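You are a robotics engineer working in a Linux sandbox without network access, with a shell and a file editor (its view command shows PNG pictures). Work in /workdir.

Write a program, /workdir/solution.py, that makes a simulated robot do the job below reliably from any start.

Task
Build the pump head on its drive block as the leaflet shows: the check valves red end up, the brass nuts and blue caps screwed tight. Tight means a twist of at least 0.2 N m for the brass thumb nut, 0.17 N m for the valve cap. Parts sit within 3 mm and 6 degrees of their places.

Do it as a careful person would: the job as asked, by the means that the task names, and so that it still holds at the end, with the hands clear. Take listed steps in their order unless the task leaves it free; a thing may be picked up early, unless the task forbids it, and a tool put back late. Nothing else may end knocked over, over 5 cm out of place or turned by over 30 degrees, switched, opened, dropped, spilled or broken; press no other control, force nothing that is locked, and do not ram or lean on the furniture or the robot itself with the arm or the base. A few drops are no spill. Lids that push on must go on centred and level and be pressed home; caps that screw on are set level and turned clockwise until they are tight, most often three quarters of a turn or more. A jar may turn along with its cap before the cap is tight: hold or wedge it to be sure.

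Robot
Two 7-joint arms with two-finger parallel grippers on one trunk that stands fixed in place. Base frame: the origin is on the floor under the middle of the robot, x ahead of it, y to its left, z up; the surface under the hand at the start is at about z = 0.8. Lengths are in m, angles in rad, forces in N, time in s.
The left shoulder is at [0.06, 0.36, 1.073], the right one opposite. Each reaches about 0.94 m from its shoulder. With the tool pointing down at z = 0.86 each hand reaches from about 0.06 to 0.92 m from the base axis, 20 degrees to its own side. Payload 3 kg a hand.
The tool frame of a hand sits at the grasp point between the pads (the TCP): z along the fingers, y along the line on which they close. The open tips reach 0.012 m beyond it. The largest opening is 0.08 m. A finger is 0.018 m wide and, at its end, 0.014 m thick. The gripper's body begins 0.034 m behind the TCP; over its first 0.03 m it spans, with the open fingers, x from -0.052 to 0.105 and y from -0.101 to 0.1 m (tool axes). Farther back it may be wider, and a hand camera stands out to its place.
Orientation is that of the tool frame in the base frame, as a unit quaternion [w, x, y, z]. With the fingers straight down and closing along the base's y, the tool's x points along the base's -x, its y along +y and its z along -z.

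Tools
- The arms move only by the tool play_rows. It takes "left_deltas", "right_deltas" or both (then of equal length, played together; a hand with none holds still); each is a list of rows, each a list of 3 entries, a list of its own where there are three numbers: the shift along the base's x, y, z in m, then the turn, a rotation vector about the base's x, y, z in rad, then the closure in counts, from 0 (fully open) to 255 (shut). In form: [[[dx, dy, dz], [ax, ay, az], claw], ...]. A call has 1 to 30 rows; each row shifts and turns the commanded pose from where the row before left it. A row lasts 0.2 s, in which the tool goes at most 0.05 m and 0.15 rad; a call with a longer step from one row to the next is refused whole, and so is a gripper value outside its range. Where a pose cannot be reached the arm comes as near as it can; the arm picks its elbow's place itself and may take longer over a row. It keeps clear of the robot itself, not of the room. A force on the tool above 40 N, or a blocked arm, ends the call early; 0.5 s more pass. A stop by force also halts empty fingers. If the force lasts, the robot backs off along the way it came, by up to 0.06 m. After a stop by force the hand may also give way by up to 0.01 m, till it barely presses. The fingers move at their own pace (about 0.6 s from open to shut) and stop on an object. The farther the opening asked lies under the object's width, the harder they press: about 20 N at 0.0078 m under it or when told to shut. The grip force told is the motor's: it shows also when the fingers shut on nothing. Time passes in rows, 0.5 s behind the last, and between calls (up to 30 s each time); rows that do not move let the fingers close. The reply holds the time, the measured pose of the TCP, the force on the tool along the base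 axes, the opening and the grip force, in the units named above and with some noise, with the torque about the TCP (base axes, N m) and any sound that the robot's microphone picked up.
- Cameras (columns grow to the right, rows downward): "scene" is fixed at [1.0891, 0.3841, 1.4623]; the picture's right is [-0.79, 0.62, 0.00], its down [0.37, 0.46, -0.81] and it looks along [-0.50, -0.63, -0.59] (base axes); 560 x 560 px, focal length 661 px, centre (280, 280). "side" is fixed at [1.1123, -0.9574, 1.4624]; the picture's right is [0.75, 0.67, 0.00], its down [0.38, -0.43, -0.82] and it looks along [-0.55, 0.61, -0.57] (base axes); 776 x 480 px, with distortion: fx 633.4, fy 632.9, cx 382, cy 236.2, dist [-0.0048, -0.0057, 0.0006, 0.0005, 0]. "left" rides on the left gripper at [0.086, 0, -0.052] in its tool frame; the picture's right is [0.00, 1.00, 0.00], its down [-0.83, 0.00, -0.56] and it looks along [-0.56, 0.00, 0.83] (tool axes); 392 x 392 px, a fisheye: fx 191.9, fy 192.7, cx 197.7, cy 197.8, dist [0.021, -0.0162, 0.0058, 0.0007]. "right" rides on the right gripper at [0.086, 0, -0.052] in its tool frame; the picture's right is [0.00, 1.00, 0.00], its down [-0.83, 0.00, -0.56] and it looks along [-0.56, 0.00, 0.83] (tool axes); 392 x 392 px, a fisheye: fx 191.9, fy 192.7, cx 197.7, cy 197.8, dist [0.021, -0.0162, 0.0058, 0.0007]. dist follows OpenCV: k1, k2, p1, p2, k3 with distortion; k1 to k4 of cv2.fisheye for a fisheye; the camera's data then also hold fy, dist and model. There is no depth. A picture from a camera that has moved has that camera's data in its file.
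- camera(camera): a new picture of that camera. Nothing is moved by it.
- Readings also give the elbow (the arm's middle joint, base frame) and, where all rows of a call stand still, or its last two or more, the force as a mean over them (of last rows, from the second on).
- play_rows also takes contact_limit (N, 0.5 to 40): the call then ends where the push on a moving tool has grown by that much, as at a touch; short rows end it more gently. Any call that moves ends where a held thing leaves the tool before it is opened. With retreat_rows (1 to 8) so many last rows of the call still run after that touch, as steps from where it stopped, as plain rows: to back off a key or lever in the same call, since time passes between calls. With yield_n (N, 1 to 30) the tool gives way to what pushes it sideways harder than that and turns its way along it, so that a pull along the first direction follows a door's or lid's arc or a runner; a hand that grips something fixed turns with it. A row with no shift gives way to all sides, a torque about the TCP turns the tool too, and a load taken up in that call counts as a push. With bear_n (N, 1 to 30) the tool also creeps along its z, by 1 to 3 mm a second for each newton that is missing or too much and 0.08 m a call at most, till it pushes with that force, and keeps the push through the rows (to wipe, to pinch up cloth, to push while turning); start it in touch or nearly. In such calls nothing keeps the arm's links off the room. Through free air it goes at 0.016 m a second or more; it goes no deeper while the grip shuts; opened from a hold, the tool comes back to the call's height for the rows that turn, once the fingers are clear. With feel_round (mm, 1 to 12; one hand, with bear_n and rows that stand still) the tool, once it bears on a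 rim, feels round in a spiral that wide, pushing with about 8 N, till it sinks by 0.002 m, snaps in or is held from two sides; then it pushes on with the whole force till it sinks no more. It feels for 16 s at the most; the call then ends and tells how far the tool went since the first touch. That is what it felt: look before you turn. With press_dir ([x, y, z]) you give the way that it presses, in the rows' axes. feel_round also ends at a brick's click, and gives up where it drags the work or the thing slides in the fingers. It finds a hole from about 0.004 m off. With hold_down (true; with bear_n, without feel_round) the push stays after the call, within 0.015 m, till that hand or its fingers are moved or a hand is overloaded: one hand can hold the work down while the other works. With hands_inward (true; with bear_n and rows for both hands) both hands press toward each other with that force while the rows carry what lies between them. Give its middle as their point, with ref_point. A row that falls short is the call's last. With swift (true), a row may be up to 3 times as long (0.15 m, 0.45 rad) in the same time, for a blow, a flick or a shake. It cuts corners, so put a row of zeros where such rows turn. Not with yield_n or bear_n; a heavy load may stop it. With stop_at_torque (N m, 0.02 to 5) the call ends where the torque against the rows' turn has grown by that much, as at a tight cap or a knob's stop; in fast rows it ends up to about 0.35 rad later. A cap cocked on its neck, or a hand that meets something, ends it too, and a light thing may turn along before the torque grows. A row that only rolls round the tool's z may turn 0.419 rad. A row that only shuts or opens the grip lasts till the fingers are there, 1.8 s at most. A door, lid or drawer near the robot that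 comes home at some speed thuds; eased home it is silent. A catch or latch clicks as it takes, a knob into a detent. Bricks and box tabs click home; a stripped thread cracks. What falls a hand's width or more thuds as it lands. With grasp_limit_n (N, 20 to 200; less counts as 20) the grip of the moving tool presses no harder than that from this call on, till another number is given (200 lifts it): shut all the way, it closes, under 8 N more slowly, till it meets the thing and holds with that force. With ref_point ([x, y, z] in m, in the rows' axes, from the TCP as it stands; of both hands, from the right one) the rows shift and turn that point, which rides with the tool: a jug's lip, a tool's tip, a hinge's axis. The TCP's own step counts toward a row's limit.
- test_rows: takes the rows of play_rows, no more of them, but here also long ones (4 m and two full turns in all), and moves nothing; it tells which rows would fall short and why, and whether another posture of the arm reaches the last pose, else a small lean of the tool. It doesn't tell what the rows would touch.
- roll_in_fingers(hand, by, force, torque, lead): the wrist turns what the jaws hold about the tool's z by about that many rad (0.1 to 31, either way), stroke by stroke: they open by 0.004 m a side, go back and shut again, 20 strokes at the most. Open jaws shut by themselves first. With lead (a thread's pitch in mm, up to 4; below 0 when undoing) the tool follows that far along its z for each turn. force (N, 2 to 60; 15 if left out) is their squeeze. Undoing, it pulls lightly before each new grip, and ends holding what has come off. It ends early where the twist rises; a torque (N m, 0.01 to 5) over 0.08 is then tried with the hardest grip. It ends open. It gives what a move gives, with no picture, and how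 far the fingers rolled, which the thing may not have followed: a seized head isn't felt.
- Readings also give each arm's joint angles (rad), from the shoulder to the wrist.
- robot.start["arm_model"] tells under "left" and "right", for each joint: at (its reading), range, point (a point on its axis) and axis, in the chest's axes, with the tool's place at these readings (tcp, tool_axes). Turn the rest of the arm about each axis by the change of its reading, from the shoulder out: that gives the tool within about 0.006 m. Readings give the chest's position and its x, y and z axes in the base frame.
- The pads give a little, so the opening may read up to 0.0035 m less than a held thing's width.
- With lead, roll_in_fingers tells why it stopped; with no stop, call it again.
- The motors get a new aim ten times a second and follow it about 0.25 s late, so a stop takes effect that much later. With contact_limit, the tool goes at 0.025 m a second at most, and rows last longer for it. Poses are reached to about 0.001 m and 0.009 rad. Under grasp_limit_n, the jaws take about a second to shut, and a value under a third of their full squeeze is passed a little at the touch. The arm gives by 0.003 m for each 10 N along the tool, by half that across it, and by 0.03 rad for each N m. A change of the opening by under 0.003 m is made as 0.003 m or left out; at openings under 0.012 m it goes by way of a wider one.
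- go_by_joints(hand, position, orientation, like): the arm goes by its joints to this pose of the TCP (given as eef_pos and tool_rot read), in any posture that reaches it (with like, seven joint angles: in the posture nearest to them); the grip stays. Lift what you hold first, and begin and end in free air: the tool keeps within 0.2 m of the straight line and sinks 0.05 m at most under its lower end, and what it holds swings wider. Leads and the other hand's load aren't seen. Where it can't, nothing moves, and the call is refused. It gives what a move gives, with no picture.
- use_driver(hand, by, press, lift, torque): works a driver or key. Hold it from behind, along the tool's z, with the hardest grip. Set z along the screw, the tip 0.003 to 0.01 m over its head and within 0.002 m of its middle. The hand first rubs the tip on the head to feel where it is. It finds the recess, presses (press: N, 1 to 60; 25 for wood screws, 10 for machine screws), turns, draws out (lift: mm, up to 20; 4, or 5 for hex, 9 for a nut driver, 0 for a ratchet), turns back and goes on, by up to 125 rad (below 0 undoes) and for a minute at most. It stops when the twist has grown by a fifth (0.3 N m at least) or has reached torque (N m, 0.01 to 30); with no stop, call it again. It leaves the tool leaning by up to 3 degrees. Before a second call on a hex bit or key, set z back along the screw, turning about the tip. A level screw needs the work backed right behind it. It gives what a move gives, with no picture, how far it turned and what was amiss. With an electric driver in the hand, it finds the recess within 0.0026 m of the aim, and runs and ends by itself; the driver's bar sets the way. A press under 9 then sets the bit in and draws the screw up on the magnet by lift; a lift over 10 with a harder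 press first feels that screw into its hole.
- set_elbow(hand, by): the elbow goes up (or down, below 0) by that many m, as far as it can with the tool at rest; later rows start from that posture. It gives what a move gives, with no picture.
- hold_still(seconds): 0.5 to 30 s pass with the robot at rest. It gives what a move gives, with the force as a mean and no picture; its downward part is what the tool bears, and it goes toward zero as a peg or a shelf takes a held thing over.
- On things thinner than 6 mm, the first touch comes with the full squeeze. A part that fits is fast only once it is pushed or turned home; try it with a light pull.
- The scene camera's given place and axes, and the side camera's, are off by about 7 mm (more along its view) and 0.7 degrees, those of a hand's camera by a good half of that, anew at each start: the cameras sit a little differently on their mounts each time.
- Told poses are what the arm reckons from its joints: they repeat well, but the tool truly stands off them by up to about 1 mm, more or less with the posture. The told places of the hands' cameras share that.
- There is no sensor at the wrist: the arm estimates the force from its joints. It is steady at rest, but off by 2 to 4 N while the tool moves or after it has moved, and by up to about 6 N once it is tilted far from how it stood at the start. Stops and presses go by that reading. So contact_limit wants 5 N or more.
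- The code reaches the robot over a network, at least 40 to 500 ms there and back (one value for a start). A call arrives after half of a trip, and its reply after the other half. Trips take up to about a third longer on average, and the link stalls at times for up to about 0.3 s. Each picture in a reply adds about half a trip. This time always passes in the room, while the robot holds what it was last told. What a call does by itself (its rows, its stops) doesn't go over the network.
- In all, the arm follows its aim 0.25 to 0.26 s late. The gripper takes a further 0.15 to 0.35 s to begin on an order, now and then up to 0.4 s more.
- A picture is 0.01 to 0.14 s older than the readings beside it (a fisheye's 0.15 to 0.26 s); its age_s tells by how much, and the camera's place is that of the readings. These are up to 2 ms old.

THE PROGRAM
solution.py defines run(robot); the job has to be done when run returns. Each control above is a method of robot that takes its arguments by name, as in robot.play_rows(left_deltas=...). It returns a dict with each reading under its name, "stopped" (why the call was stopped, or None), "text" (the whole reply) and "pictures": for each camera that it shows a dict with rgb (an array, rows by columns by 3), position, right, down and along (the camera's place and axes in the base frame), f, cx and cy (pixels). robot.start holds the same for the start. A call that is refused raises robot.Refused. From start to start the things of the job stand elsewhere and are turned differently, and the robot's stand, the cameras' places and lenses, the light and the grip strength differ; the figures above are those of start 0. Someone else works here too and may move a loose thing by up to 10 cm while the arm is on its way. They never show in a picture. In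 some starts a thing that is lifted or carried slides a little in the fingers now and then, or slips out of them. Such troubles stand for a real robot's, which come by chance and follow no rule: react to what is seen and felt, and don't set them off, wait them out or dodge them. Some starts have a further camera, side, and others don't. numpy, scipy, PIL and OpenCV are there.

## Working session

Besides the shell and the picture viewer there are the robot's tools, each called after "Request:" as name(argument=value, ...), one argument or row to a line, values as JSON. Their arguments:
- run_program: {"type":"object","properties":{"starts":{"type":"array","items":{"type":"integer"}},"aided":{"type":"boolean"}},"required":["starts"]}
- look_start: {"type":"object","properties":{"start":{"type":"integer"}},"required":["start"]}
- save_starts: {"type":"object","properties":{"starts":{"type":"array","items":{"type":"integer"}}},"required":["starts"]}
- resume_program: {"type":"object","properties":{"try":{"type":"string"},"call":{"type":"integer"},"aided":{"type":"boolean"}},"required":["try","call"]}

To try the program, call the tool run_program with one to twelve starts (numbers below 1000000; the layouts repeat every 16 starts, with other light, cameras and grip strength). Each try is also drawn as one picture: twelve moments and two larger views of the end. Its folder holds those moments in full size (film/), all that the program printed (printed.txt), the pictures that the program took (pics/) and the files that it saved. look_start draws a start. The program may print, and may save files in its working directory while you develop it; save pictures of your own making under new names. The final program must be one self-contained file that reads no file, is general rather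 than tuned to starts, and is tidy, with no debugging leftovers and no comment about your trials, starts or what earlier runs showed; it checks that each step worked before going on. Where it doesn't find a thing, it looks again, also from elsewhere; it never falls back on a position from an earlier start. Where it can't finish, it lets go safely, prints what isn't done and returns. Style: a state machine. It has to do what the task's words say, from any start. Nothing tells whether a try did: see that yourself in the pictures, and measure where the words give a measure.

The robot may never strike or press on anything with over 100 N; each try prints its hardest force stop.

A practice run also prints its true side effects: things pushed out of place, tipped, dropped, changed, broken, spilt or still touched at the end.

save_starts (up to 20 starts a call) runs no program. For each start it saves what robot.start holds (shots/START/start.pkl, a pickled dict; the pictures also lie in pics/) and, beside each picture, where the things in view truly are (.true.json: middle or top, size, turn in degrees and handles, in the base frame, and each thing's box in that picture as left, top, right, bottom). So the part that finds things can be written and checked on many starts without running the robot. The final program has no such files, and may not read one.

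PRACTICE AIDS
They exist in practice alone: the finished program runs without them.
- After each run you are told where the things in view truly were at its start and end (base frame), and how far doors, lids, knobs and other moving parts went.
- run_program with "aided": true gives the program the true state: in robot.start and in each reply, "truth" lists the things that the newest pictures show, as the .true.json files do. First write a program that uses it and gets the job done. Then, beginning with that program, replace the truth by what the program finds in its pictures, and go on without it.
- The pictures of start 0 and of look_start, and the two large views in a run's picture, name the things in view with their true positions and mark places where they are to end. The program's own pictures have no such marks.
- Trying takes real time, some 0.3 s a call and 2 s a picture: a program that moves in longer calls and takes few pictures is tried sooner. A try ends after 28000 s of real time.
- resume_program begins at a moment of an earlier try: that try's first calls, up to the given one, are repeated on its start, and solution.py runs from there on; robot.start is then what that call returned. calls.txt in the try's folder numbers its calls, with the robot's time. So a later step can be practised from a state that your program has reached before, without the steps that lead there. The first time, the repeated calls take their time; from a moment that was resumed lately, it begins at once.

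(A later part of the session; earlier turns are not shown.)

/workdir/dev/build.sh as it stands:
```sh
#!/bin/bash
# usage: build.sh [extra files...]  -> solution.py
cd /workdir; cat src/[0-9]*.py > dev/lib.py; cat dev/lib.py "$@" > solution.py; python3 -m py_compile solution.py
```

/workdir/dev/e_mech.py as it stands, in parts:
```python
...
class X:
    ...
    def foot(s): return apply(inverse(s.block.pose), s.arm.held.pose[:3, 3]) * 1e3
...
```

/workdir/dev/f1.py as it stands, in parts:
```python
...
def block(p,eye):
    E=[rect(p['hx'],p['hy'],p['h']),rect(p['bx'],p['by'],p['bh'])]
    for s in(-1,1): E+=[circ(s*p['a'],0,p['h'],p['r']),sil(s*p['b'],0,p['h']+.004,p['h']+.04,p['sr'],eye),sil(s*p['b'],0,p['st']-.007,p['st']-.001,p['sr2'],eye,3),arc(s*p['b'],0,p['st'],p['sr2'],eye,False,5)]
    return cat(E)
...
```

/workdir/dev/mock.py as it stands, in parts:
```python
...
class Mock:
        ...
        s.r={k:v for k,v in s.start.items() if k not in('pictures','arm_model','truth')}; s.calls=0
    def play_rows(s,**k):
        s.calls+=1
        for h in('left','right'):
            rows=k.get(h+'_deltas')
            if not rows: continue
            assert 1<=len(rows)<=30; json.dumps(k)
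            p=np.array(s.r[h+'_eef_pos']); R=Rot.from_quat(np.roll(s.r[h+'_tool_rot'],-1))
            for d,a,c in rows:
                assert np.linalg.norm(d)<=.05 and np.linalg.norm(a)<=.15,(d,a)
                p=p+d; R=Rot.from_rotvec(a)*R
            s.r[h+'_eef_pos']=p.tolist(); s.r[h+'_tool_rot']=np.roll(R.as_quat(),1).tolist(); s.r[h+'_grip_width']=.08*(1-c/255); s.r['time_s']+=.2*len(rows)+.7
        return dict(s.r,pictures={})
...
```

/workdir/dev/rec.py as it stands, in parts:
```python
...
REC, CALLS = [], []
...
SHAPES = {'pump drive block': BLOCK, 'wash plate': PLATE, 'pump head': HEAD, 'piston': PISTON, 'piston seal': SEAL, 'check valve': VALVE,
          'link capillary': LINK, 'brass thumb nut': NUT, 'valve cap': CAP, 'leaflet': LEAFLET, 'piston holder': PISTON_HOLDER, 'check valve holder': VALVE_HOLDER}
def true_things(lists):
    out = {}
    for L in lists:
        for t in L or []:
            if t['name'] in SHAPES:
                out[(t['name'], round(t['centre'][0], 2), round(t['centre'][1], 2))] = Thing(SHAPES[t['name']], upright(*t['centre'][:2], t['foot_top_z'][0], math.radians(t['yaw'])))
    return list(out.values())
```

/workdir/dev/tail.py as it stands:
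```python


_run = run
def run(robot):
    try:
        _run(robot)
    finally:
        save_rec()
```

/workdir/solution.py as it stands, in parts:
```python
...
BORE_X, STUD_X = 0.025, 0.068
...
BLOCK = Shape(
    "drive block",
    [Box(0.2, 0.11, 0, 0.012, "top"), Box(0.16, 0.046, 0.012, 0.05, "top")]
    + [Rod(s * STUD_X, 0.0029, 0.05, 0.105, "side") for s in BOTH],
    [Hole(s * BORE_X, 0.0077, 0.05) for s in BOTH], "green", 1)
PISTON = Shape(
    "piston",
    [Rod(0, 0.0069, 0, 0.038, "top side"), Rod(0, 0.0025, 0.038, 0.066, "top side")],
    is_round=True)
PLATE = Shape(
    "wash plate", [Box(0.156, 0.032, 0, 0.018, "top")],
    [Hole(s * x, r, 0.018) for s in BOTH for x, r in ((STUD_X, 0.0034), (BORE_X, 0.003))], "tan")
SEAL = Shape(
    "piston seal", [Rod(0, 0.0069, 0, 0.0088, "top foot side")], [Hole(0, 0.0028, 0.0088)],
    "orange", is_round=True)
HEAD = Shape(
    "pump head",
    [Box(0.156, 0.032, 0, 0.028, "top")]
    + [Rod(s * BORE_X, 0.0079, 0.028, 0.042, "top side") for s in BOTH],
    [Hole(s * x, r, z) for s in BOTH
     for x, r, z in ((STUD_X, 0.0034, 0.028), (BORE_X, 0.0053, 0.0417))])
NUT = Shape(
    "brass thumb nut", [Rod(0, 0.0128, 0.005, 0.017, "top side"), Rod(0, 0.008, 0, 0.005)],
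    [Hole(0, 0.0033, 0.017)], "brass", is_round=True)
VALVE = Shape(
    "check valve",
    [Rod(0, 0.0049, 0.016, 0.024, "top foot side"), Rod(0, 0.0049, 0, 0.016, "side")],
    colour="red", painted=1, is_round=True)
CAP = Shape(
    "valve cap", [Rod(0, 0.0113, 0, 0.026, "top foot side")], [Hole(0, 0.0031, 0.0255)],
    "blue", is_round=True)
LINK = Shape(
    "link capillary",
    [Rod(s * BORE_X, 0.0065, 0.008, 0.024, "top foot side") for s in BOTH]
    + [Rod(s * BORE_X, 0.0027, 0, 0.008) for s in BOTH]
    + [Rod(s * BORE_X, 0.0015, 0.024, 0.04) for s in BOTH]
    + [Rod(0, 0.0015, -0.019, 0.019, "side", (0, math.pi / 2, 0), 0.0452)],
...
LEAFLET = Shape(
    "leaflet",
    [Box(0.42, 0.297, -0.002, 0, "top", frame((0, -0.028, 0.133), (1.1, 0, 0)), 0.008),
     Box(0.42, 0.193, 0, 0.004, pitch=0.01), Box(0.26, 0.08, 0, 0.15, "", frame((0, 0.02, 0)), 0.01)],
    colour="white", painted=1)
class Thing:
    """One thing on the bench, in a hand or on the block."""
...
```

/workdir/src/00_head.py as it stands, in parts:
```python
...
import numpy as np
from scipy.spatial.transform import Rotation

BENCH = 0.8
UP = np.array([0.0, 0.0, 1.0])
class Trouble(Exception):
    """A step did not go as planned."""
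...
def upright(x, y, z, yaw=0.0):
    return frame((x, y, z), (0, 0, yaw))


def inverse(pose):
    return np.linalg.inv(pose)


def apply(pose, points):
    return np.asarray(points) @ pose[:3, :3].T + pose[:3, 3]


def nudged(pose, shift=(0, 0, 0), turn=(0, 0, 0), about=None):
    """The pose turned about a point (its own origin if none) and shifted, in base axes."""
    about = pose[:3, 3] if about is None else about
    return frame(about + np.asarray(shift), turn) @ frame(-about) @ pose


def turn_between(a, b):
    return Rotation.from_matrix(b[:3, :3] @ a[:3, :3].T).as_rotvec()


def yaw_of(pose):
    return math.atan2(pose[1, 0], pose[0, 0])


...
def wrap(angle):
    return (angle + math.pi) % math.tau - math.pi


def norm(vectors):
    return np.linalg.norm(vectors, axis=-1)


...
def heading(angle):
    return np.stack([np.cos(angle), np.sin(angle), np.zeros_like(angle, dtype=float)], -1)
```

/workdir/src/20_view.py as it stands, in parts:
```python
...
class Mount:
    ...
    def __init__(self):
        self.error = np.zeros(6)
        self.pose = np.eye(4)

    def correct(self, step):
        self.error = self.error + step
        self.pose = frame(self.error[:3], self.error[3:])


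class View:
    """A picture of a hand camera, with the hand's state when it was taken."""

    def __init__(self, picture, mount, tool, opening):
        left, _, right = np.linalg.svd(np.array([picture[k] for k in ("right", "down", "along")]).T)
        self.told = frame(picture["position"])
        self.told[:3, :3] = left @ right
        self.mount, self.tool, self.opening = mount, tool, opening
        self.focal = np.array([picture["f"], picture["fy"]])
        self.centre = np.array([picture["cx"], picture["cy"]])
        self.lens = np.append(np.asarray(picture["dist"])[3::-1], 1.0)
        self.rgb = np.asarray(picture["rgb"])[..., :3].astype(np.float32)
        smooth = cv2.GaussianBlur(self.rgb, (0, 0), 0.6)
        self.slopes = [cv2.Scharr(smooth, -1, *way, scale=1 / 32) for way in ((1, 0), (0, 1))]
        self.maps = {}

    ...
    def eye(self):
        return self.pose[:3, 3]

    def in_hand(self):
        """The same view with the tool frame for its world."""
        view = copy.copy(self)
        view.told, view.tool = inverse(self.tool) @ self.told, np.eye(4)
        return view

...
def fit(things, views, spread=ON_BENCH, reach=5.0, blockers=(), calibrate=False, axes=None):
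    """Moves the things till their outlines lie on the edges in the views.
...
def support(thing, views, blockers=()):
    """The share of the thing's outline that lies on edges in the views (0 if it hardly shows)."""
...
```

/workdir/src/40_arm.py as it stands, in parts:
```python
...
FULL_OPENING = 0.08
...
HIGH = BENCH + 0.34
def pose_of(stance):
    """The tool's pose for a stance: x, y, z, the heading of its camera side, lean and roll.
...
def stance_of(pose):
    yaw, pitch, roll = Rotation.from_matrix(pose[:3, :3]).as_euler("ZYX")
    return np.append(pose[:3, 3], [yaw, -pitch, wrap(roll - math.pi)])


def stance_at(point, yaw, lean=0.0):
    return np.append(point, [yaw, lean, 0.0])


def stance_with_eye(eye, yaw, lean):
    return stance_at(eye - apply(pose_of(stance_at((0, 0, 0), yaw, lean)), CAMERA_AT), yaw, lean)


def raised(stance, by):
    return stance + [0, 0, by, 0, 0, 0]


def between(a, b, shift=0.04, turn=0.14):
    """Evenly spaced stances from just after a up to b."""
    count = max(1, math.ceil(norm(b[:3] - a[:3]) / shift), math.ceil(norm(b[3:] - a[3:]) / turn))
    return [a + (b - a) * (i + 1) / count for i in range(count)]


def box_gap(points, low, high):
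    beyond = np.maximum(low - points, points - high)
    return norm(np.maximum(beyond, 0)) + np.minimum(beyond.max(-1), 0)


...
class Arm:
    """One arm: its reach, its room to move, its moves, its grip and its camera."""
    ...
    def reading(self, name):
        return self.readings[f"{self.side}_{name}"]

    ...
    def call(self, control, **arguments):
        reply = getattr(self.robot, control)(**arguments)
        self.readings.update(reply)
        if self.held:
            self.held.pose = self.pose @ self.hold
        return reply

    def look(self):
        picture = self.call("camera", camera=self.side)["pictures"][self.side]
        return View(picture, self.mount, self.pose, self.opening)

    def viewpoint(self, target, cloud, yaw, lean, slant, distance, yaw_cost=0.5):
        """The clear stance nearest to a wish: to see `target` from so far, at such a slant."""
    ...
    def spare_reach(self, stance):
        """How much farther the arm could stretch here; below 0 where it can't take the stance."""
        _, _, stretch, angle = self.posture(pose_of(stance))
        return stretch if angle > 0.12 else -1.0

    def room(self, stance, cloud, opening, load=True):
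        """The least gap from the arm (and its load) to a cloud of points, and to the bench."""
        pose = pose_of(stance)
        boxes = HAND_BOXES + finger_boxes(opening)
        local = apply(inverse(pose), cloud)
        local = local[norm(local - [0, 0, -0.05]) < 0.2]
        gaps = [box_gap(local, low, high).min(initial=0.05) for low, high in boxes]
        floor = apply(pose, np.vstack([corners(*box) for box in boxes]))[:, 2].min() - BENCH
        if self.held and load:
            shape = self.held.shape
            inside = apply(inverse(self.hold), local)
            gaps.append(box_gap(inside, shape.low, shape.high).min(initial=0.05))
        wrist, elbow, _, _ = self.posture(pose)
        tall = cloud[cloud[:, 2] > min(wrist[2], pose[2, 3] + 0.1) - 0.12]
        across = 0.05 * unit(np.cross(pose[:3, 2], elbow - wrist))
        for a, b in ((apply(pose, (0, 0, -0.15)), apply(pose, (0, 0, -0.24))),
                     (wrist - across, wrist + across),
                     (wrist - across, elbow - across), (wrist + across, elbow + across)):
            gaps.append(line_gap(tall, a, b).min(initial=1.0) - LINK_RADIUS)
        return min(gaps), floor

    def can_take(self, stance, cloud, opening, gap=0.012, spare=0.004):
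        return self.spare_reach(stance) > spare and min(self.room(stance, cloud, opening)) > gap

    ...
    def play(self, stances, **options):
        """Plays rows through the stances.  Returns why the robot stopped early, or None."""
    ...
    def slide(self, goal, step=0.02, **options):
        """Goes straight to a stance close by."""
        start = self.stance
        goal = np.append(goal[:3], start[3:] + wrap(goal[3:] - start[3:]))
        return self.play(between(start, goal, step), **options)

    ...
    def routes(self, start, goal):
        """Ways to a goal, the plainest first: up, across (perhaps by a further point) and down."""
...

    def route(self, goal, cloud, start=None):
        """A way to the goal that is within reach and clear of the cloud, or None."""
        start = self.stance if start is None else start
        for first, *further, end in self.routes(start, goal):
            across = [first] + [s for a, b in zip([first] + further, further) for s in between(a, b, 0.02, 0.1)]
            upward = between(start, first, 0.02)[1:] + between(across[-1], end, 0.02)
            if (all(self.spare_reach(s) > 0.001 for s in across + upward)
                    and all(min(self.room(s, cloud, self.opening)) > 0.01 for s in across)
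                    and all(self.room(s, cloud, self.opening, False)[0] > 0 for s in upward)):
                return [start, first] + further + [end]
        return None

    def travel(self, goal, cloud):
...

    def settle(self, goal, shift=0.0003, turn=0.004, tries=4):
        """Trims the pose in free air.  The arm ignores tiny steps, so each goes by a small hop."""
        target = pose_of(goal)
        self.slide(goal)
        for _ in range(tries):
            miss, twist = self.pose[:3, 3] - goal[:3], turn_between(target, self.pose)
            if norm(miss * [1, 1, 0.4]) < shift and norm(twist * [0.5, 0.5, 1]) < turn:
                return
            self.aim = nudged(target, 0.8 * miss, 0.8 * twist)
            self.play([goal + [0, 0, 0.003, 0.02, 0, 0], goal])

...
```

```bash
cd /workdir && python3 - <<'E'
s=open('src/20_view.py').read()
s=s.replace('''        self.pose = np.eye(4)

    def correct(self, step):''','''        self.pose = np.eye(4)
        self.told, self.count = np.eye(4), 0

    def note(self, told):
        """Averages the camera's told place in the tool frame, for the readings are noisy."""
        self.count += 1
        self.told = nudged(self.told, (told - self.told)[:3, 3] / self.count,
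                           turn_between(self.told, told) / self.count)

    def correct(self, step):''')
s=s.replace('''        self.mount, self.tool, self.opening = mount, tool, opening
''','''        mount.note(inverse(tool) @ self.told)
        self.mount, self.tool, self.opening = mount, self.told @ inverse(mount.told), opening
''')
open('src/20_view.py','w').write(s)

s=open('src/40_arm.py').read()
s=s.replace("shape.low, shape.high).min(initial=0.05))","shape.low, shape.high).min(initial=0.05) - 0.01)")
a=s.index("    def settle(self")
s=s[:a]+'''    def settle(self, goal):
        """Trims the pose in free air.  The arm ignores tiny steps, so each goes by a small hop."""
        target = pose_of(goal)
        self.slide(goal)
        for _ in range(3):
            miss, twist = self.pose[:3, 3] - goal[:3], turn_between(target, self.pose)
            if norm(miss * [1, 1, 0.4]) < 0.0005 and norm(twist * [0.5, 0.5, 1]) < 0.004:
                return
            self.aim = nudged(target, 0.7 * miss, 0.7 * twist)
            self.play([goal + [0, 0, 0.003, 0.02, 0, 0], goal])

    def feel_toward(self, goal, step=0.004, limit=7):
        """Goes straight to a stance close by, till it touches.  Returns how far it fell short."""
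        short = norm(self.pose[:3, 3] - goal[:3])
        for attempt in range(4):
            stop = self.slide(goal, step, contact_limit=limit)
            before, short = short, norm(self.pose[:3, 3] - goal[:3])
            if not stop or short < 0.0015 or (attempt and short > before - 0.001):
                break
            step = 0.002
        return short

    def bear_down(self, force, rows=3, **options):
        """Presses straight down on the spot with a force."""
        self.play([self.stance] * rows, bear_n=force, press_dir=[0, 0, -1], **options)
        self.aim = self.pose

    def rise(self, by):
        goal = raised(self.stance, by)
        self.play(between(self.stance, goal, 0.015) + [goal] * 2)

    def open_to(self, opening):
        self.claw = int(np.clip(round(255 * (1 - opening / FULL_OPENING)), 0, 255))
        self.play([self.stance])

    def release(self, opening):
        self.held = None
        self.open_to(opening)
'''
open('src/40_arm.py','w').write(s)
E
cat > src/50_plan.py <<'E'

# ---------------------------------------------------------------------------- planning

# How each kind of part is gripped and fitted, in the leaflet's order.  `width` lies between the
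# pads and `grip` is the height of the grasp point over the part's foot.  `places` lie along the
# block, on the `base` part.  The foot meets the base at the height `entry`, may be let go at
# `release` and ends at `seat`.
Fitting = namedtuple("Fitting", "shape width grip places base entry release seat twist")
BORES, STUDS = (-BORE_X, BORE_X), (-STUD_X, STUD_X)
FITTINGS = (
    Fitting(PISTON, 0.0138, 0.037, BORES, BLOCK, 0.05, 0.036, 0.026, None),
    Fitting(PLATE, 0.032, 0.021, (0,), BLOCK, 0.105, 0.052, 0.05, None),
    Fitting(SEAL, 0.0138, 0.0138, BORES, PLATE, 0.092, 0.069, 0.068, None),
    Fitting(HEAD, 0.032, 0.022, (0,), BLOCK, 0.105, 0.068, 0.068, None),
    Fitting(NUT, 0.0256, 0.016, STUDS, BLOCK, 0.105, 0.096, 0.096, 0.2),
    Fitting(VALVE, 0.0098, 0.026, BORES, HEAD, 0.11, 0.098, 0.096, None),
    Fitting(CAP, 0.0226, 0.024, BORES, HEAD, 0.12, 0.102, 0.1, 0.17),
    Fitting(LINK, 0.063, 0.021, (0,), HEAD, 0.126, 0.118, 0.118, None))
LEANS = (0.0, 0.2, -0.2, 0.4, -0.38, 0.6, 0.72, 0.8)
ALL_ROUND = np.arange(24) * math.tau / 24
PLAY = 0.017

Grasp = namedtuple("Grasp", "cost arm stance hold")


def near(cloud, point, distance=0.4):
    return cloud[norm(cloud[:, :2] - point[:2]) < distance]


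def easy_yaw(arm, point):
    """The heading of the camera side that leaves the wrist well within its range."""
    toward = arm.shoulder - point
    return math.atan2(toward[1], toward[0]) + 0.5


def turns_of(shape):
    """The turns about its axis that leave a part looking the same."""
    return ALL_ROUND if shape.is_round else np.array([0, math.pi])


def over_bench(arm, stance, opening):
    """The stance, raised if the hand would otherwise touch the bench."""
    return raised(stance, max(0.0, 0.0018 - arm.room(stance, np.zeros((0, 3)), opening)[1]))


def grasps(arm, part, fitting, cloud, leans=LEANS, gap=0.003):
    """The clear ways for an arm to grip a part, the plainest first."""
    opening = fitting.width + PLAY
    cloud = near(cloud, part.middle)
    yaws = yaw_of(part.pose) + turns_of(part.shape) + (math.pi / 2 if part.shape is LINK else 0)
    offsets = {PLATE: (0, 0.008, -0.008, 0.02, -0.02, 0.035, -0.035),
               HEAD: (0, 0.006, -0.006)}.get(part.shape, (0,))
    options = [(abs(lean) + 15 * abs(offset) + 0.08 * abs(wrap(yaw - easy_yaw(arm, part.middle))),
                yaw, lean, offset) for yaw, lean, offset in itertools.product(yaws, leans, offsets)]
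    for cost, yaw, lean, offset in sorted(options):
        stance = stance_at(apply(part.pose, (offset, 0, fitting.grip)), yaw, lean)
        if min(arm.spare_reach(raised(stance, by)) for by in (0, 0.07)) < gap:
            continue
        stance = over_bench(arm, stance, opening)
        if all(arm.room(raised(stance, by), cloud, opening, False)[0] > gap for by in (0, 0.02, 0.04)):
            yield Grasp(cost, arm, stance, inverse(pose_of(stance)) @ part.pose)


def placings(arm, shape, hold, pose, cloud, opening, rise, gap=0.002):
    """The turns about its axis in which a held part can be put at a pose, the plainest first."""
    stances = {turn: stance_of(pose @ upright(0, 0, 0, turn) @ inverse(hold)) for turn in turns_of(shape)}
    for turn in sorted(stances, key=lambda t: abs(wrap(stances[t][3] - easy_yaw(arm, pose[:3, 3])))):
        way = [raised(stances[turn], by) for by in (0, rise / 3, rise)]
        if (all(arm.spare_reach(stance) > gap for stance in way)
                and all(arm.room(stance, cloud, opening, False)[0] > gap for stance in way)):
            yield turn


def free_spots(shape, start, builder, cloud):
    """Poses on the bench with room for a part, in the builder's reach, the nearest first."""
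    spots = np.array(list(itertools.product(np.arange(0.44, 0.84, 0.02), np.arange(-0.6, 0.61, 0.02), [BENCH])))
    away = norm((spots - builder.shoulder)[:, :2])
    spots = spots[(away > 0.42) & (away < 0.77)]
    gaps = KDTree(cloud[:, :2]).query(spots[:, :2])[0]
    cost = norm(spots - start[:3, 3]) + 2 * np.maximum(0.07 - gaps, 0)
    turns = (0,) if shape.is_round else np.array([0, 1, -1, 2, -2, 3]) * math.pi / 6
    for spot, gap in zip(spots[np.argsort(cost)], gaps[np.argsort(cost)]):
        for turn in turns if gap > 0.04 else ():
            pose = upright(*spot, yaw_of(start) + turn)
            beside = apply(inverse(pose), near(cloud, spot, 0.15)) * [1, 1, 0]
            if box_gap(beside, shape.low, shape.high).min(initial=1.0) > 0.025:
                yield pose
E
sed -i 's/^from scipy.spatial.transform import Rotation/from scipy.spatial import KDTree\nfrom scipy.spatial.transform import Rotation/' src/00_head.py
cat > src/60_job.py <<'E'

# ---------------------------------------------------------------------------- the job

CLOSE_UP = np.array([0.003, 0.003, 0.001, 0.002, 0.002, 0.05])
ON_BLOCK = np.array([0.0006, 0.0006, 0.0004, 0.001, 0.001, 0.007])
IN_HAND = np.array([0.0002, 0.0006, 0.0002, 0.002, 0.004, 0.003])
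SLID = np.array([0.004, 0.0006, 0.004, 0.004, 0.1, 0.004])
OVERHEAD = 0.13
NOTHING = np.zeros((0, 3))


class Job:
    """The state machine.  Each state is a method that returns the next state."""

    def __init__(self, robot):
        self.robot = robot
        readings = dict(robot.start)
        self.arms = [Arm(robot, side, readings) for side in ("left", "right")]
        self.arm = self.builder = self.block = None
        self.things = []
        self.steps = [(fitting, x) for fitting in FITTINGS for x in fitting.places]
        self.fitting = self.x = self.part = self.grasp = self.spot = self.turn = None
        self.setbacks = 0

    def run(self):
        state = self.survey
        while state:
            try:
                state = state()
            except (Trouble, self.robot.Refused) as trouble:
                print(f"{state.__name__}: {trouble}")
                state = self.recover

    # What is known

    def cloud(self):
        """Points on all that stands on the bench or the block."""
        held = [arm.held for arm in self.arms]
        return np.vstack([NOTHING] + [t.cloud() for t in self.things if t not in held])

    def base(self):
        return next(t for t in self.things if t.shape is self.fitting.base)

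    def place_at(self, height, turn=0.0):
        """The pose of the present part over its place, with its foot so high on the block."""
        base = self.base().pose
        x, y, _ = apply(base, (self.x, 0, 0))
        return upright(x, y, self.block.pose[2, 3] + height, yaw_of(base) + turn)

    def holding_at(self, pose):
        return stance_of(pose @ inverse(self.arm.hold))

    def foot_height(self):
        return self.part.pose[2, 3] - self.block.pose[2, 3]

    # Looking

    def use(self, arm):
        """Makes this the working arm, with the other one out of its way."""
        if self.arm not in (arm, None):
            self.park(self.arm)
        self.arm = arm

    def park(self, arm):
        side = math.copysign(0.55, arm.shoulder[1])
        arm.travel(stance_at((0.42, side, HIGH + 0.04), math.pi), self.cloud())

    def views_about(self, stance):
        """Views from both sides of a stance and then from the stance itself, where the arm ends."""
        arm, cloud = self.arm, self.cloud()
        while min(arm.room(stance, cloud, arm.opening)) < 0.011 and stance[2] < HIGH:
            stance = raised(stance, 0.005)
        ahead, aside = heading(stance[3] + np.array([0, math.pi / 2]))
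        others = [np.append(stance[:3] + a * ahead + b * aside + c * UP, stance[3:]) for a, b, c in (
            (-0.06, 0.04, 0), (-0.06, -0.04, 0), (-0.06, 0, 0.02), (0, 0.06, 0), (0, -0.06, 0),
            (0.04, 0.04, 0), (0.04, -0.04, 0), (0, 0, 0.05))]
        others = [other for other in others if arm.can_take(other, cloud, arm.opening)]
        views = []
        for other in others[:2] + [stance]:
            arm.travel(other, cloud)
            views.append(arm.look())
            if arm.held:
                self.check_hold(views[-1:])
        return views

    def measure(self, thing, views, spread=CLOSE_UP):
        """Refines a thing's pose.  Tells whether the views show it there."""
        trial = Thing(thing.shape, thing.pose)
        others = [other for other in self.things if other is not thing]
        fit([trial], views, spread, blockers=others)
        score = support(trial, views, others)
        note("measure", thing.shape.name, (trial.pose - thing.pose)[:3, 3] * 1e3, round(score, 2))
        if score > 0.35:
            thing.pose = trial.pose
        return score > 0.35

    def measure_block(self, views):
        before = self.block.pose
        if not self.measure(self.block, views):
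            raise Trouble("the drive block is not where it was")
        for thing in self.things:
            if thing.fitted:
                thing.pose = self.block.pose @ inverse(before) @ thing.pose

    def check_hold(self, views):
        """Makes sure that the part still sits in the fingers as it did."""
        arm = self.arm
        if abs(arm.opening - self.fitting.width) > 0.0035:
            arm.held = None
            raise Trouble(f"the {self.part.shape.name} is not in the fingers")
        views = [view.in_hand() for view in views]
        kept = Thing(self.part.shape, arm.hold)
        fit([kept], views, IN_HAND, reach=3)
        note("hold", (kept.pose - arm.hold)[:3, 3] * 1e3, turn_between(arm.hold, kept.pose) * 1e3, round(support(kept, views), 2))
        return kept.pose

    # States

    def choose(self):
        """Takes up the next step, with the handiest part of its kind."""
        if not self.steps:
            return self.finish
        self.fitting, self.x = self.steps[0]
        loose = [t for t in self.things if t.shape is self.fitting.shape and not t.fitted]
        self.part = min(loose, key=lambda t: norm(t.middle - self.block.middle))
        return self.plan

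    def ways_to_fit(self, hold):
        fitting = self.fitting
        cloud = np.vstack([t.cloud() for t in self.things if t is not self.part])
        return placings(self.builder, fitting.shape, hold, self.place_at(fitting.release), cloud,
                        fitting.width + 0.009, OVERHEAD - fitting.release)

    def find_spot(self, arm, hold):
        """A pose on the bench where this arm can put the part and the builder can take it."""
        fitting = self.fitting
        cloud = np.vstack([t.cloud() for t in self.things if t is not self.part])
        for pose in itertools.islice(free_spots(fitting.shape, self.part.pose, self.builder, cloud), 400):
            for turn in itertools.islice(placings(arm, fitting.shape, hold, pose, cloud, fitting.width + PLAY, 0.07, 0.008), 1):
                there = grasps(self.builder, Thing(fitting.shape, pose), fitting, cloud, (0.0,), 0.012)
                if any(grasp.cost < 0.25 for grasp in there):
                    return pose @ upright(0, 0, 0, turn)
        return None

    def plan(self):
        """Finds a grasp from which the part can be fitted, else one to bring it within reach."""
        cloud, self.spot = self.cloud(), None
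        leans = (0.0,) if self.fitting.twist else LEANS[:3]
        for self.grasp in grasps(self.builder, self.part, self.fitting, cloud, leans, 0.005):
            if abs(self.grasp.hold[0, 3]) < 0.012 and list(itertools.islice(self.ways_to_fit(self.grasp.hold), 1)):
                return self.approach
        options = [grasp for arm in self.arms
                   for grasp in itertools.islice(grasps(arm, self.part, self.fitting, cloud), 3)]
        for self.grasp in sorted(options, key=lambda g: g.cost + 0.3 * (g.arm is not self.builder)):
            self.spot = self.find_spot(self.grasp.arm, self.grasp.hold)
            if self.spot is not None:
                return self.approach
        return self.drag

    def approach(self):
        """Goes over the part and measures it from close by."""
        self.use(self.grasp.arm)
        self.arm.open_to(FULL_OPENING)
        views = self.views_about(raised(self.grasp.stance, 0.055))
        if not self.measure(self.part, views):
            return self.search
        return self.pick

    def pick(self):
        arm, part, width = self.arm, self.part, self.fitting.width
        part.pose = upright(*part.pose[:3, 3], yaw_of(part.pose))
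        stance = stance_of(part.pose @ inverse(self.grasp.hold))
        arm.open_to(width + PLAY)
        arm.slide(raised(stance, 0.04))
        if arm.feel_toward(stance, 0.005) > 0.004:
            raise Trouble(f"something is in the way of the {part.shape.name}")
        arm.settle(stance)
        view = arm.look()
        if support(part, [view], self.things) < 0.2:
            raise Trouble(f"the {part.shape.name} is not between the fingers")
        arm.open_to(0)
        arm.held, arm.hold = part, inverse(arm.pose) @ part.pose
        arm.hold = nudged(arm.hold, (0, -apply(arm.hold, part.shape.middle)[1], 0))
        arm.rise(0.025)
        arm.hold[1, 3] = self.check_hold([arm.look()])[1, 3]
        return self.carry if self.spot is None else self.set_down

    def set_down(self):
        """Puts the part down on its free spot of the bench."""
        arm = self.arm
        stance = self.holding_at(self.spot)
        arm.travel(raised(stance, 0.015), self.cloud())
        self.check_hold([arm.look()])
        arm.feel_toward(raised(stance, -0.001), 0.002, 6)
        arm.release(self.fitting.width + PLAY)
        self.part.pose = upright(*self.part.pose[:2, 3], BENCH, yaw_of(self.part.pose))
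        arm.rise(0.05)
        return self.plan

    def drag(self):
        raise Trouble("no grasp")

    def carry(self):
        """Brings the part over its place, and measures the place from there."""
        self.turn = next(self.ways_to_fit(self.arm.hold), None)
        if self.turn is None:
            raise Trouble("the hand has no room at the block")
        views = self.views_about(self.holding_at(self.place_at(max(OVERHEAD, self.fitting.entry + 0.022), self.turn)))
        self.measure_block(views)
        if self.base() is not self.block and not self.measure(self.base(), views, ON_BLOCK):
            raise Trouble(f"the {self.base().shape.name} is not on the block")
        return self.insert

    def insert(self):
        """Lowers the part onto its place; where it catches on a rim, it feels for the hole."""
        arm, fitting = self.arm, self.fitting
        over, home = (self.holding_at(self.place_at(z, self.turn)) for z in (fitting.entry + 0.004, fitting.release))
        if arm.feel_toward(over, 0.005) > 0.004:
            raise Trouble("something is in the way over the block")
        arm.settle(over)
        short = arm.feel_toward(home, 0.003)
        note("insert", short, self.foot_height(), arm.reading("force"))
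        arm.look()
        if self.foot_height() > fitting.entry - 0.003:
            arm.bear_down(8, feel_round=3)
            note("felt", self.foot_height(), arm.readings["text"][:300])
            arm.look()
        return self.tighten if fitting.twist else self.let_go

    def tighten(self):
        arm = self.arm
        for _ in range(2):
            reply = arm.call("roll_in_fingers", hand=arm.side, by=20, force=20, torque=0.3, lead=1.0)
            arm.aim = arm.pose
            note("roll", self.foot_height(), reply["text"][:600])
        return self.let_go

    def let_go(self):
        self.arm.release(self.fitting.width + 0.009)
        self.part.pose = self.place_at(self.fitting.seat, self.turn)
        self.arm.rise(0.03)
        return self.inspect

    def inspect(self):
        self.arm.open_to(FULL_OPENING)
        views = self.views_about(raised(self.arm.stance, 0.02))
        self.measure_block(views)
        self.measure(self.part, views, CLOSE_UP * [0.3, 0.3, 3, 1, 1, 0.2])
        self.part.fitted = True
        self.steps.pop(0)
        return self.choose

    def search(self):
        raise Trouble("lost")

    def recover(self):
        return None

    def finish(self):
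        self.park(self.arm)


def run(robot):
    Job(robot).run()
E
cat > dev/aided.py <<'E'

def note(*a): print('  ', len(CALLS), *[x.round(2) if isinstance(x, np.ndarray) else round(x, 4) if isinstance(x, float) else x for x in a])
def _aided_survey(s):
    Arm.tag = 'high'
    for a in s.arms:
        a.rise(max(0, HIGH - a.stance[2])); s.park(a)
    T = true_things([s.robot.start['truth']]); side = [t for t in T if t.shape is BLOCK][0].pose[1, 3]
    a = s.arms[int(side < 0)]; s.builder = a; sg = math.copysign(1, side)
    g = stance_with_eye(np.array([0.72, sg * 0.15, 0]), -sg * 1.57, 0.3); g[2] = HIGH; a.travel(g, NOTHING); a.look(); s.park(a)
    s.things = true_things([s.robot.start['truth']] + [r['truth'] for r in REC])
    if not any(t.shape is LEAFLET for t in s.things): s.things.append(Thing(LEAFLET, upright(1.0, 0.37, BENCH, -1.57)))
    s.block = [t for t in s.things if t.shape is BLOCK][0]
    for a in sorted(s.arms, key=lambda a: a is s.builder):
        s.use(a); sg = math.copysign(1, a.shoulder[1])
        top = apply(s.block.pose, (0, 0, 0.05)); out = math.atan2(*(top - a.shoulder)[1::-1]); vs = []; Arm.tag = 'cal'
        for yaw, lean, slant, dist in ((-1.57, 0, 0.55, 0.17), (3.14, 0, 0.55, 0.17), (3.14, 0.4, 0.0, 0.17), (3.14, -0.3, 0.8, 0.2), (1.57, 0, 0, 0.14), (1.57, 0, 0.55, 0.17), (0.0, 0, 0.55, 0.17)):
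            g = a.viewpoint(top, s.cloud(), out + yaw, lean, slant, dist)
            if g is not None and a.route(g, s.cloud()):
                a.travel(g, s.cloud()); vs.append(a.look())
        for reach in (9, 3): fit([s.block], vs, reach=reach, blockers=s.things, calibrate=True)
        note('mount', a.mount.error * 1e3)
    return s.choose
Job.survey = _aided_survey
def _wrap(name):
    f = getattr(Job, name)
    def g(self):
        Arm.tag = name
        if name in ('approach', 'set_down', 'drag', 'search', 'recover'): print(name, len(CALLS), self.part and self.part.shape.name, self.grasp and (self.grasp.arm.side, self.grasp.stance.round(2)), None if self.spot is None else self.spot[:2, 3])
        r = f(self)
        if name == 'inspect': print('   truth', [(q['centre'], q['foot_top_z'], q['tilt']) for q in REC[-1]['truth'] or [] if SHAPES.get(q['name']) is self.part.shape and norm(np.subtract(q['centre'], self.part.middle)) < .03][:1])
        return r
    g.__name__ = name; setattr(Job, name, g)
for _n in 'approach pick set_down drag carry insert tighten let_go inspect search recover'.split(): _wrap(_n)
E
cat > dev/blind.py <<'E'
"""mock run of the motion logic: vision always agrees"""
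import sys,os,time,io,contextlib,importlib.util,numpy as np
sys.path.insert(0,'/workdir/dev'); from mock import Mock
os.makedirs('/tmp/mock',exist_ok=True); os.chdir('/tmp/mock')
spec=importlib.util.spec_from_file_location('sol','/workdir/solution.py'); S=importlib.util.module_from_spec(spec); spec.loader.exec_module(S)
S.fit=lambda *a,**k:None; S.support=lambda *a,**k:1.0; S.Job.check_hold=lambda s,v:s.arm.hold; S.note=lambda *a:None; S.save_rec=lambda:None
for n in map(int,sys.argv[1:]):
    m=Mock(n); t=time.time(); out=io.StringIO()
    with contextlib.redirect_stdout(out): S.run(m)
    L=out.getvalue().splitlines()
    print(n,'calls',m.calls,'sim',round(m.r['time_s']),'cpu',round(time.time()-t,1),'pics',len(S.REC),'done',sum('truth' in l for l in L))
    for l in L:
        if not l.startswith(('approach','   truth')): print('    ',l[:170])
    S.REC.clear(); S.CALLS.clear()
E
dev/build.sh dev/rec.py dev/aided.py dev/tail.py && python3 dev/blind.py 0 1 2 3 4 5 6 7
```

```text
Still running in the background as job /tmp/bash_jobs.1000/2c5f8d89a2a8 (pid 2342).
```

```bash
cd /workdir; cat /tmp/bash_jobs.1000/2c5f8d89a2a8/stdout | head -30; cat /tmp/bash_jobs.1000/2c5f8d89a2a8/stderr | tail; ls /tmp/bash_jobs.1000/2c5f8d89a2a8; kill -- -$(cat /tmp/bash_jobs.1000/2c5f8d89a2a8/pid)
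```

```text
pid
stderr
stdout
waiter
```

```bash
cd /workdir && python3 - <<'E'
s=open('dev/mock.py').read()
s=s.replace("    def play_rows(s,**k):\n        s.calls+=1\n","    def play_rows(s,**k):\n        s.calls+=1\n        if s.calls>1100: raise TimeoutError\n")
open('dev/mock.py','w').write(s)
s=open('dev/blind.py').read()
s=s.replace("    with contextlib.redirect_stdout(out): S.run(m)\n","    with contextlib.redirect_stdout(out):\n        try: S.run(m)\n        except TimeoutError: print('TIMEOUT')\n")
s=s.replace("    for l in L:\n        if not l.startswith(('approach','   truth')): print('    ',l[:170])","    for l in [l for l in L if not l.startswith(('approach','   truth'))][:9]: print('    ',l[:170],flush=True)")
open('dev/blind.py','w').write(s)
E
timeout 200 python3 dev/blind.py 0 1
```

```text
0 calls 208 sim 291 cpu 2.9 pics 75 done 5
     drag 208 pump head ('right', array([0.7 , 0.07, 0.81, 4.21, 0.  , 0.  ])) None
     drag: no grasp
     recover 208 pump head ('right', array([0.7 , 0.07, 0.81, 4.21, 0.  , 0.  ])) None
1 calls 157 sim 227 cpu 5.9 pics 55 done 3
     set_down 157 piston seal ('right', array([ 0.93, -0.23,  0.82,  6.04,  0.6 ,  0.  ])) [ 0.76 -0.04]
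     set_down: the right arm has no clear way
     recover 157 piston seal ('right', array([ 0.93, -0.23,  0.82,  6.04,  0.6 ,  0.  ])) [ 0.76 -0.04]
```

```bash
cd /workdir && python3 - <<'E'
s=open('src/50_plan.py').read()
s=s.replace('''def placings(arm, shape, hold, pose, cloud, opening, rise, gap=0.002):
    """The turns about its axis in which a held part can be put at a pose, the plainest first."""''','''def placings(arm, shape, hold, pose, cloud, opening, rise, yaw, gap=0.002):
    """The turns about its axis in which a held part can be put at a pose, those near `yaw` first."""''')
s=s.replace("stances[t][3] - easy_yaw(arm, pose[:3, 3])","stances[t][3] - yaw")
open('src/50_plan.py','w').write(s)
s=open('src/60_job.py').read()
s=s.replace("fitting.width + 0.009, OVERHEAD - fitting.release)","fitting.width + 0.009, OVERHEAD - fitting.release, easy_yaw(self.builder, self.block.middle))")
a=s.index("    def find_spot"); b=s.index("    def plan(self)")
s=s[:a]+'''    def find_spot(self, grasp):
        """A pose on the bench where the part can be put from this grasp, for the builder to take."""
        arm, fitting, shape = grasp.arm, self.fitting, self.fitting.shape
        cloud = np.vstack([t.cloud() for t in self.things if t is not self.part])
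        for pose in itertools.islice(free_spots(shape, self.part.pose, self.builder, cloud), 400):
            turn = next(placings(arm, shape, grasp.hold, pose, cloud, fitting.width + PLAY, 0.07,
                                 grasp.stance[3], 0.008), None)
            if turn is None or not self.direct_grasp(Thing(shape, pose), cloud, (0.0,), 0.012):
                continue
            pose = pose @ upright(0, 0, 0, turn)
            if arm.route(stance_of(pose @ inverse(grasp.hold)), cloud, grasp.stance, 4):
                return pose
        return None

    def direct_grasp(self, part, cloud, leans, gap):
        """The plainest grasp from which the builder can fit the part, or None."""
        for grasp in grasps(self.builder, part, self.fitting, cloud, leans, gap):
            if abs(grasp.hold[0, 3]) < 0.012 and next(self.ways_to_fit(grasp.hold), None) is not None:
                return grasp
        return None

'''+s[b:]
a=s.index("        leans = (0.0,) if"); b=s.index("        options = [grasp for arm")
s=s[:a]+'''        self.grasp = self.direct_grasp(self.part, cloud, (0.0,) if self.fitting.twist else LEANS[:3], 0.004)
        if self.grasp:
            return self.approach
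'''+s[b:]
s=s.replace("self.find_spot(self.grasp.arm, self.grasp.hold)","self.find_spot(self.grasp)")
open('src/60_job.py','w').write(s)
s=open('src/40_arm.py').read()
s=s.replace("def route(self, goal, cloud, start=None):","def route(self, goal, cloud, start=None, most=None):").replace("for first, *further, end in self.routes(start, goal):","for first, *further, end in itertools.islice(self.routes(start, goal), most):")
open('src/40_arm.py','w').write(s)
E
dev/build.sh dev/rec.py dev/aided.py dev/tail.py; (timeout 280 python3 dev/blind.py 1 2 3 4 5 6 7 > /tmp/b1.txt 2>&1 &  timeout 280 python3 dev/blind.py 8 9 10 11 12 13 14 15 > /tmp/b2.txt 2>&1; wait); cat /tmp/b1.txt /tmp/b2.txt
```

```text
1 calls 141 sim 203 cpu 14.9 pics 50 done 3
     drag 141 piston seal ('right', array([ 0.93, -0.23,  0.82,  6.04,  0.6 ,  0.  ])) None
     drag: no grasp
     recover 141 piston seal ('right', array([ 0.93, -0.23,  0.82,  6.04,  0.6 ,  0.  ])) None
2 calls 106 sim 171 cpu 2.0 pics 39 done 2
     drag 106 wash plate None None
     drag: no grasp
     recover 106 wash plate None None
3 calls 106 sim 162 cpu 24.8 pics 39 done 2
     drag 106 wash plate ('right', array([ 0.91, -0.29,  0.82,  0.26,  0.4 ,  0.  ])) None
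     drag: no grasp
     recover 106 wash plate ('right', array([ 0.91, -0.29,  0.82,  0.26,  0.4 ,  0.  ])) None
4 calls 466 sim 553 cpu 51.8 pics 165 done 12
     set_down 397 valve cap ('right', array([ 0.45, -0.23,  0.82,  5.5 ,  0.72,  0.  ])) [ 0.44 -0.12]
     drag 474 link capillary ('left', array([0.66, 0.11, 0.82, 3.11, 0.2 , 0.  ])) None
     drag: no grasp
     recover 474 link capillary ('left', array([0.66, 0.11, 0.82, 3.11, 0.2 , 0.  ])) None
5 calls 488 sim 590 cpu 13.7 pics 171 done 12
     set_down 190 piston seal ('left', array([0.77, 0.21, 0.81, 3.46, 0.  , 0.  ])) [0.56 0.22]
     set_down 455 valve cap ('right', array([ 0.82, -0.07,  0.82,  4.03, -0.2 ,  0.  ])) [ 0.8  -0.16]
     drag 496 link capillary ('left', array([0.85, 0.06, 0.82, 5.95, 0.4 , 0.  ])) None
     drag: no grasp
     recover 496 link capillary ('left', array([0.85, 0.06, 0.82, 5.95, 0.4 , 0.  ])) None
6 calls 443 sim 578 cpu 5.8 pics 153 done 10
     set_down 87 piston ('right', array([ 0.78, -0.1 ,  0.84,  3.93,  0.  ,  0.  ])) [ 0.64 -0.14]
     set_down 211 piston seal ('right', array([ 0.86, -0.19,  0.82, -2.41, -0.2 ,  0.  ])) [ 0.62 -0.16]
     set_down 407 check valve ('right', array([ 0.63, -0.27,  0.83,  3.72,  0.  ,  0.  ])) [ 0.58 -0.2 ]
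     drag 447 valve cap None None
     drag: no grasp
     recover 447 valve cap None None
7 calls 122 sim 185 cpu 2.0 pics 44 done 2
     carry: the hand has no room at the block
     recover 122 wash plate ('right', array([ 0.64, -0.62,  0.82, -2.69,  0.  ,  0.  ])) None
8 calls 488 sim 584 cpu 33.1 pics 171 done 12
     set_down 293 brass thumb nut ('right', array([ 0.84, -0.02,  0.82,  3.94, -0.38,  0.  ])) [ 0.76 -0.04]
     set_down 454 valve cap ('left', array([0.78, 0.07, 0.82, 3.25, 0.  , 0.  ])) [0.72 0.02]
     drag 496 link capillary ('right', array([0.67, 0.23, 0.82, 0.66, 0.4 , 0.  ])) None
     drag: no grasp
     recover 496 link capillary ('right', array([0.67, 0.23, 0.82, 0.66, 0.4 , 0.  ])) None
9 calls 107 sim 162 cpu 2.2 pics 39 done 2
     drag 107 wash plate None None
     drag: no grasp
     recover 107 wash plate None None
10 calls 412 sim 496 cpu 57.6 pics 147 done 11
     drag 418 valve cap ('right', array([ 0.86, -0.25,  0.82,  7.75,  0.8 ,  0.  ])) None
     drag: no grasp
     recover 418 valve cap ('right', array([ 0.86, -0.25,  0.82,  7.75,  0.8 ,  0.  ])) None
11 calls 468 sim 556 cpu 4.7 pics 165 done 12
     set_down 190 piston seal ('left', array([0.68, 0.2 , 0.81, 3.51, 0.  , 0.  ])) [0.52 0.24]
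     drag 476 link capillary None None
     drag: no grasp
     recover 476 link capillary None None
12 calls 430 sim 516 cpu 43.3 pics 152 done 11
     set_down 395 valve cap ('right', array([ 0.87, -0.13,  0.82,  3.91, -0.38,  0.  ])) [ 0.82 -0.28]
     drag 436 valve cap ('right', array([ 0.93, -0.3 ,  0.82,  0.61,  0.8 ,  0.  ])) None
     drag: no grasp
     recover 436 valve cap ('right', array([ 0.93, -0.3 ,  0.82,  0.61,  0.8 ,  0.  ])) None
13 calls 510 sim 629 cpu 24.4 pics 177 done 12
     set_down 190 piston seal ('left', array([0.74, 0.27, 0.81, 3.8 , 0.  , 0.  ])) [0.68 0.08]
     set_down 315 brass thumb nut ('right', array([ 0.5 , -0.38,  0.82,  5.88, -0.2 ,  0.  ])) [ 0.54 -0.38]
     set_down 476 valve cap ('left', array([ 0.86,  0.17,  0.82,  3.44, -0.2 ,  0.  ])) [0.7  0.06]
     drag 518 link capillary ('left', array([ 0.68,  0.26,  0.82,  3.82, -0.2 ,  0.  ])) None
     drag: no grasp
     recover 518 link capillary ('left', array([ 0.68,  0.26,  0.82,  3.82, -0.2 ,  0.  ])) None
14 calls 346 sim 449 cpu 6.3 pics 122 done 8
     set_down 294 brass thumb nut ('right', array([ 0.55, -0.38,  0.82,  5.97, -0.2 ,  0.  ])) [ 0.6 -0.4]
     carry: the right arm has no clear way
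     recover 350 check valve ('right', array([ 0.86, -0.12,  0.83,  3.54, -0.2 ,  0.  ])) None
15 calls 325 sim 442 cpu 61.5 pics 111 done 7
     set_down 161 piston seal ('right', array([ 0.49, -0.22,  0.82,  0.42, -0.38,  0.  ])) [ 0.44 -0.06]
     set_down 217 piston seal ('left', array([0.8 , 0.08, 0.81, 3.23, 0.  , 0.  ])) [0.72 0.02]
     drag 327 brass thumb nut ('right', array([ 0.9 , -0.52,  0.82,  0.47,  0.72,  0.  ])) None
     drag: no grasp
     recover 327 brass thumb nut ('right', array([ 0.9 , -0.52,  0.82,  0.47,  0.72,  0.  ])) None
```

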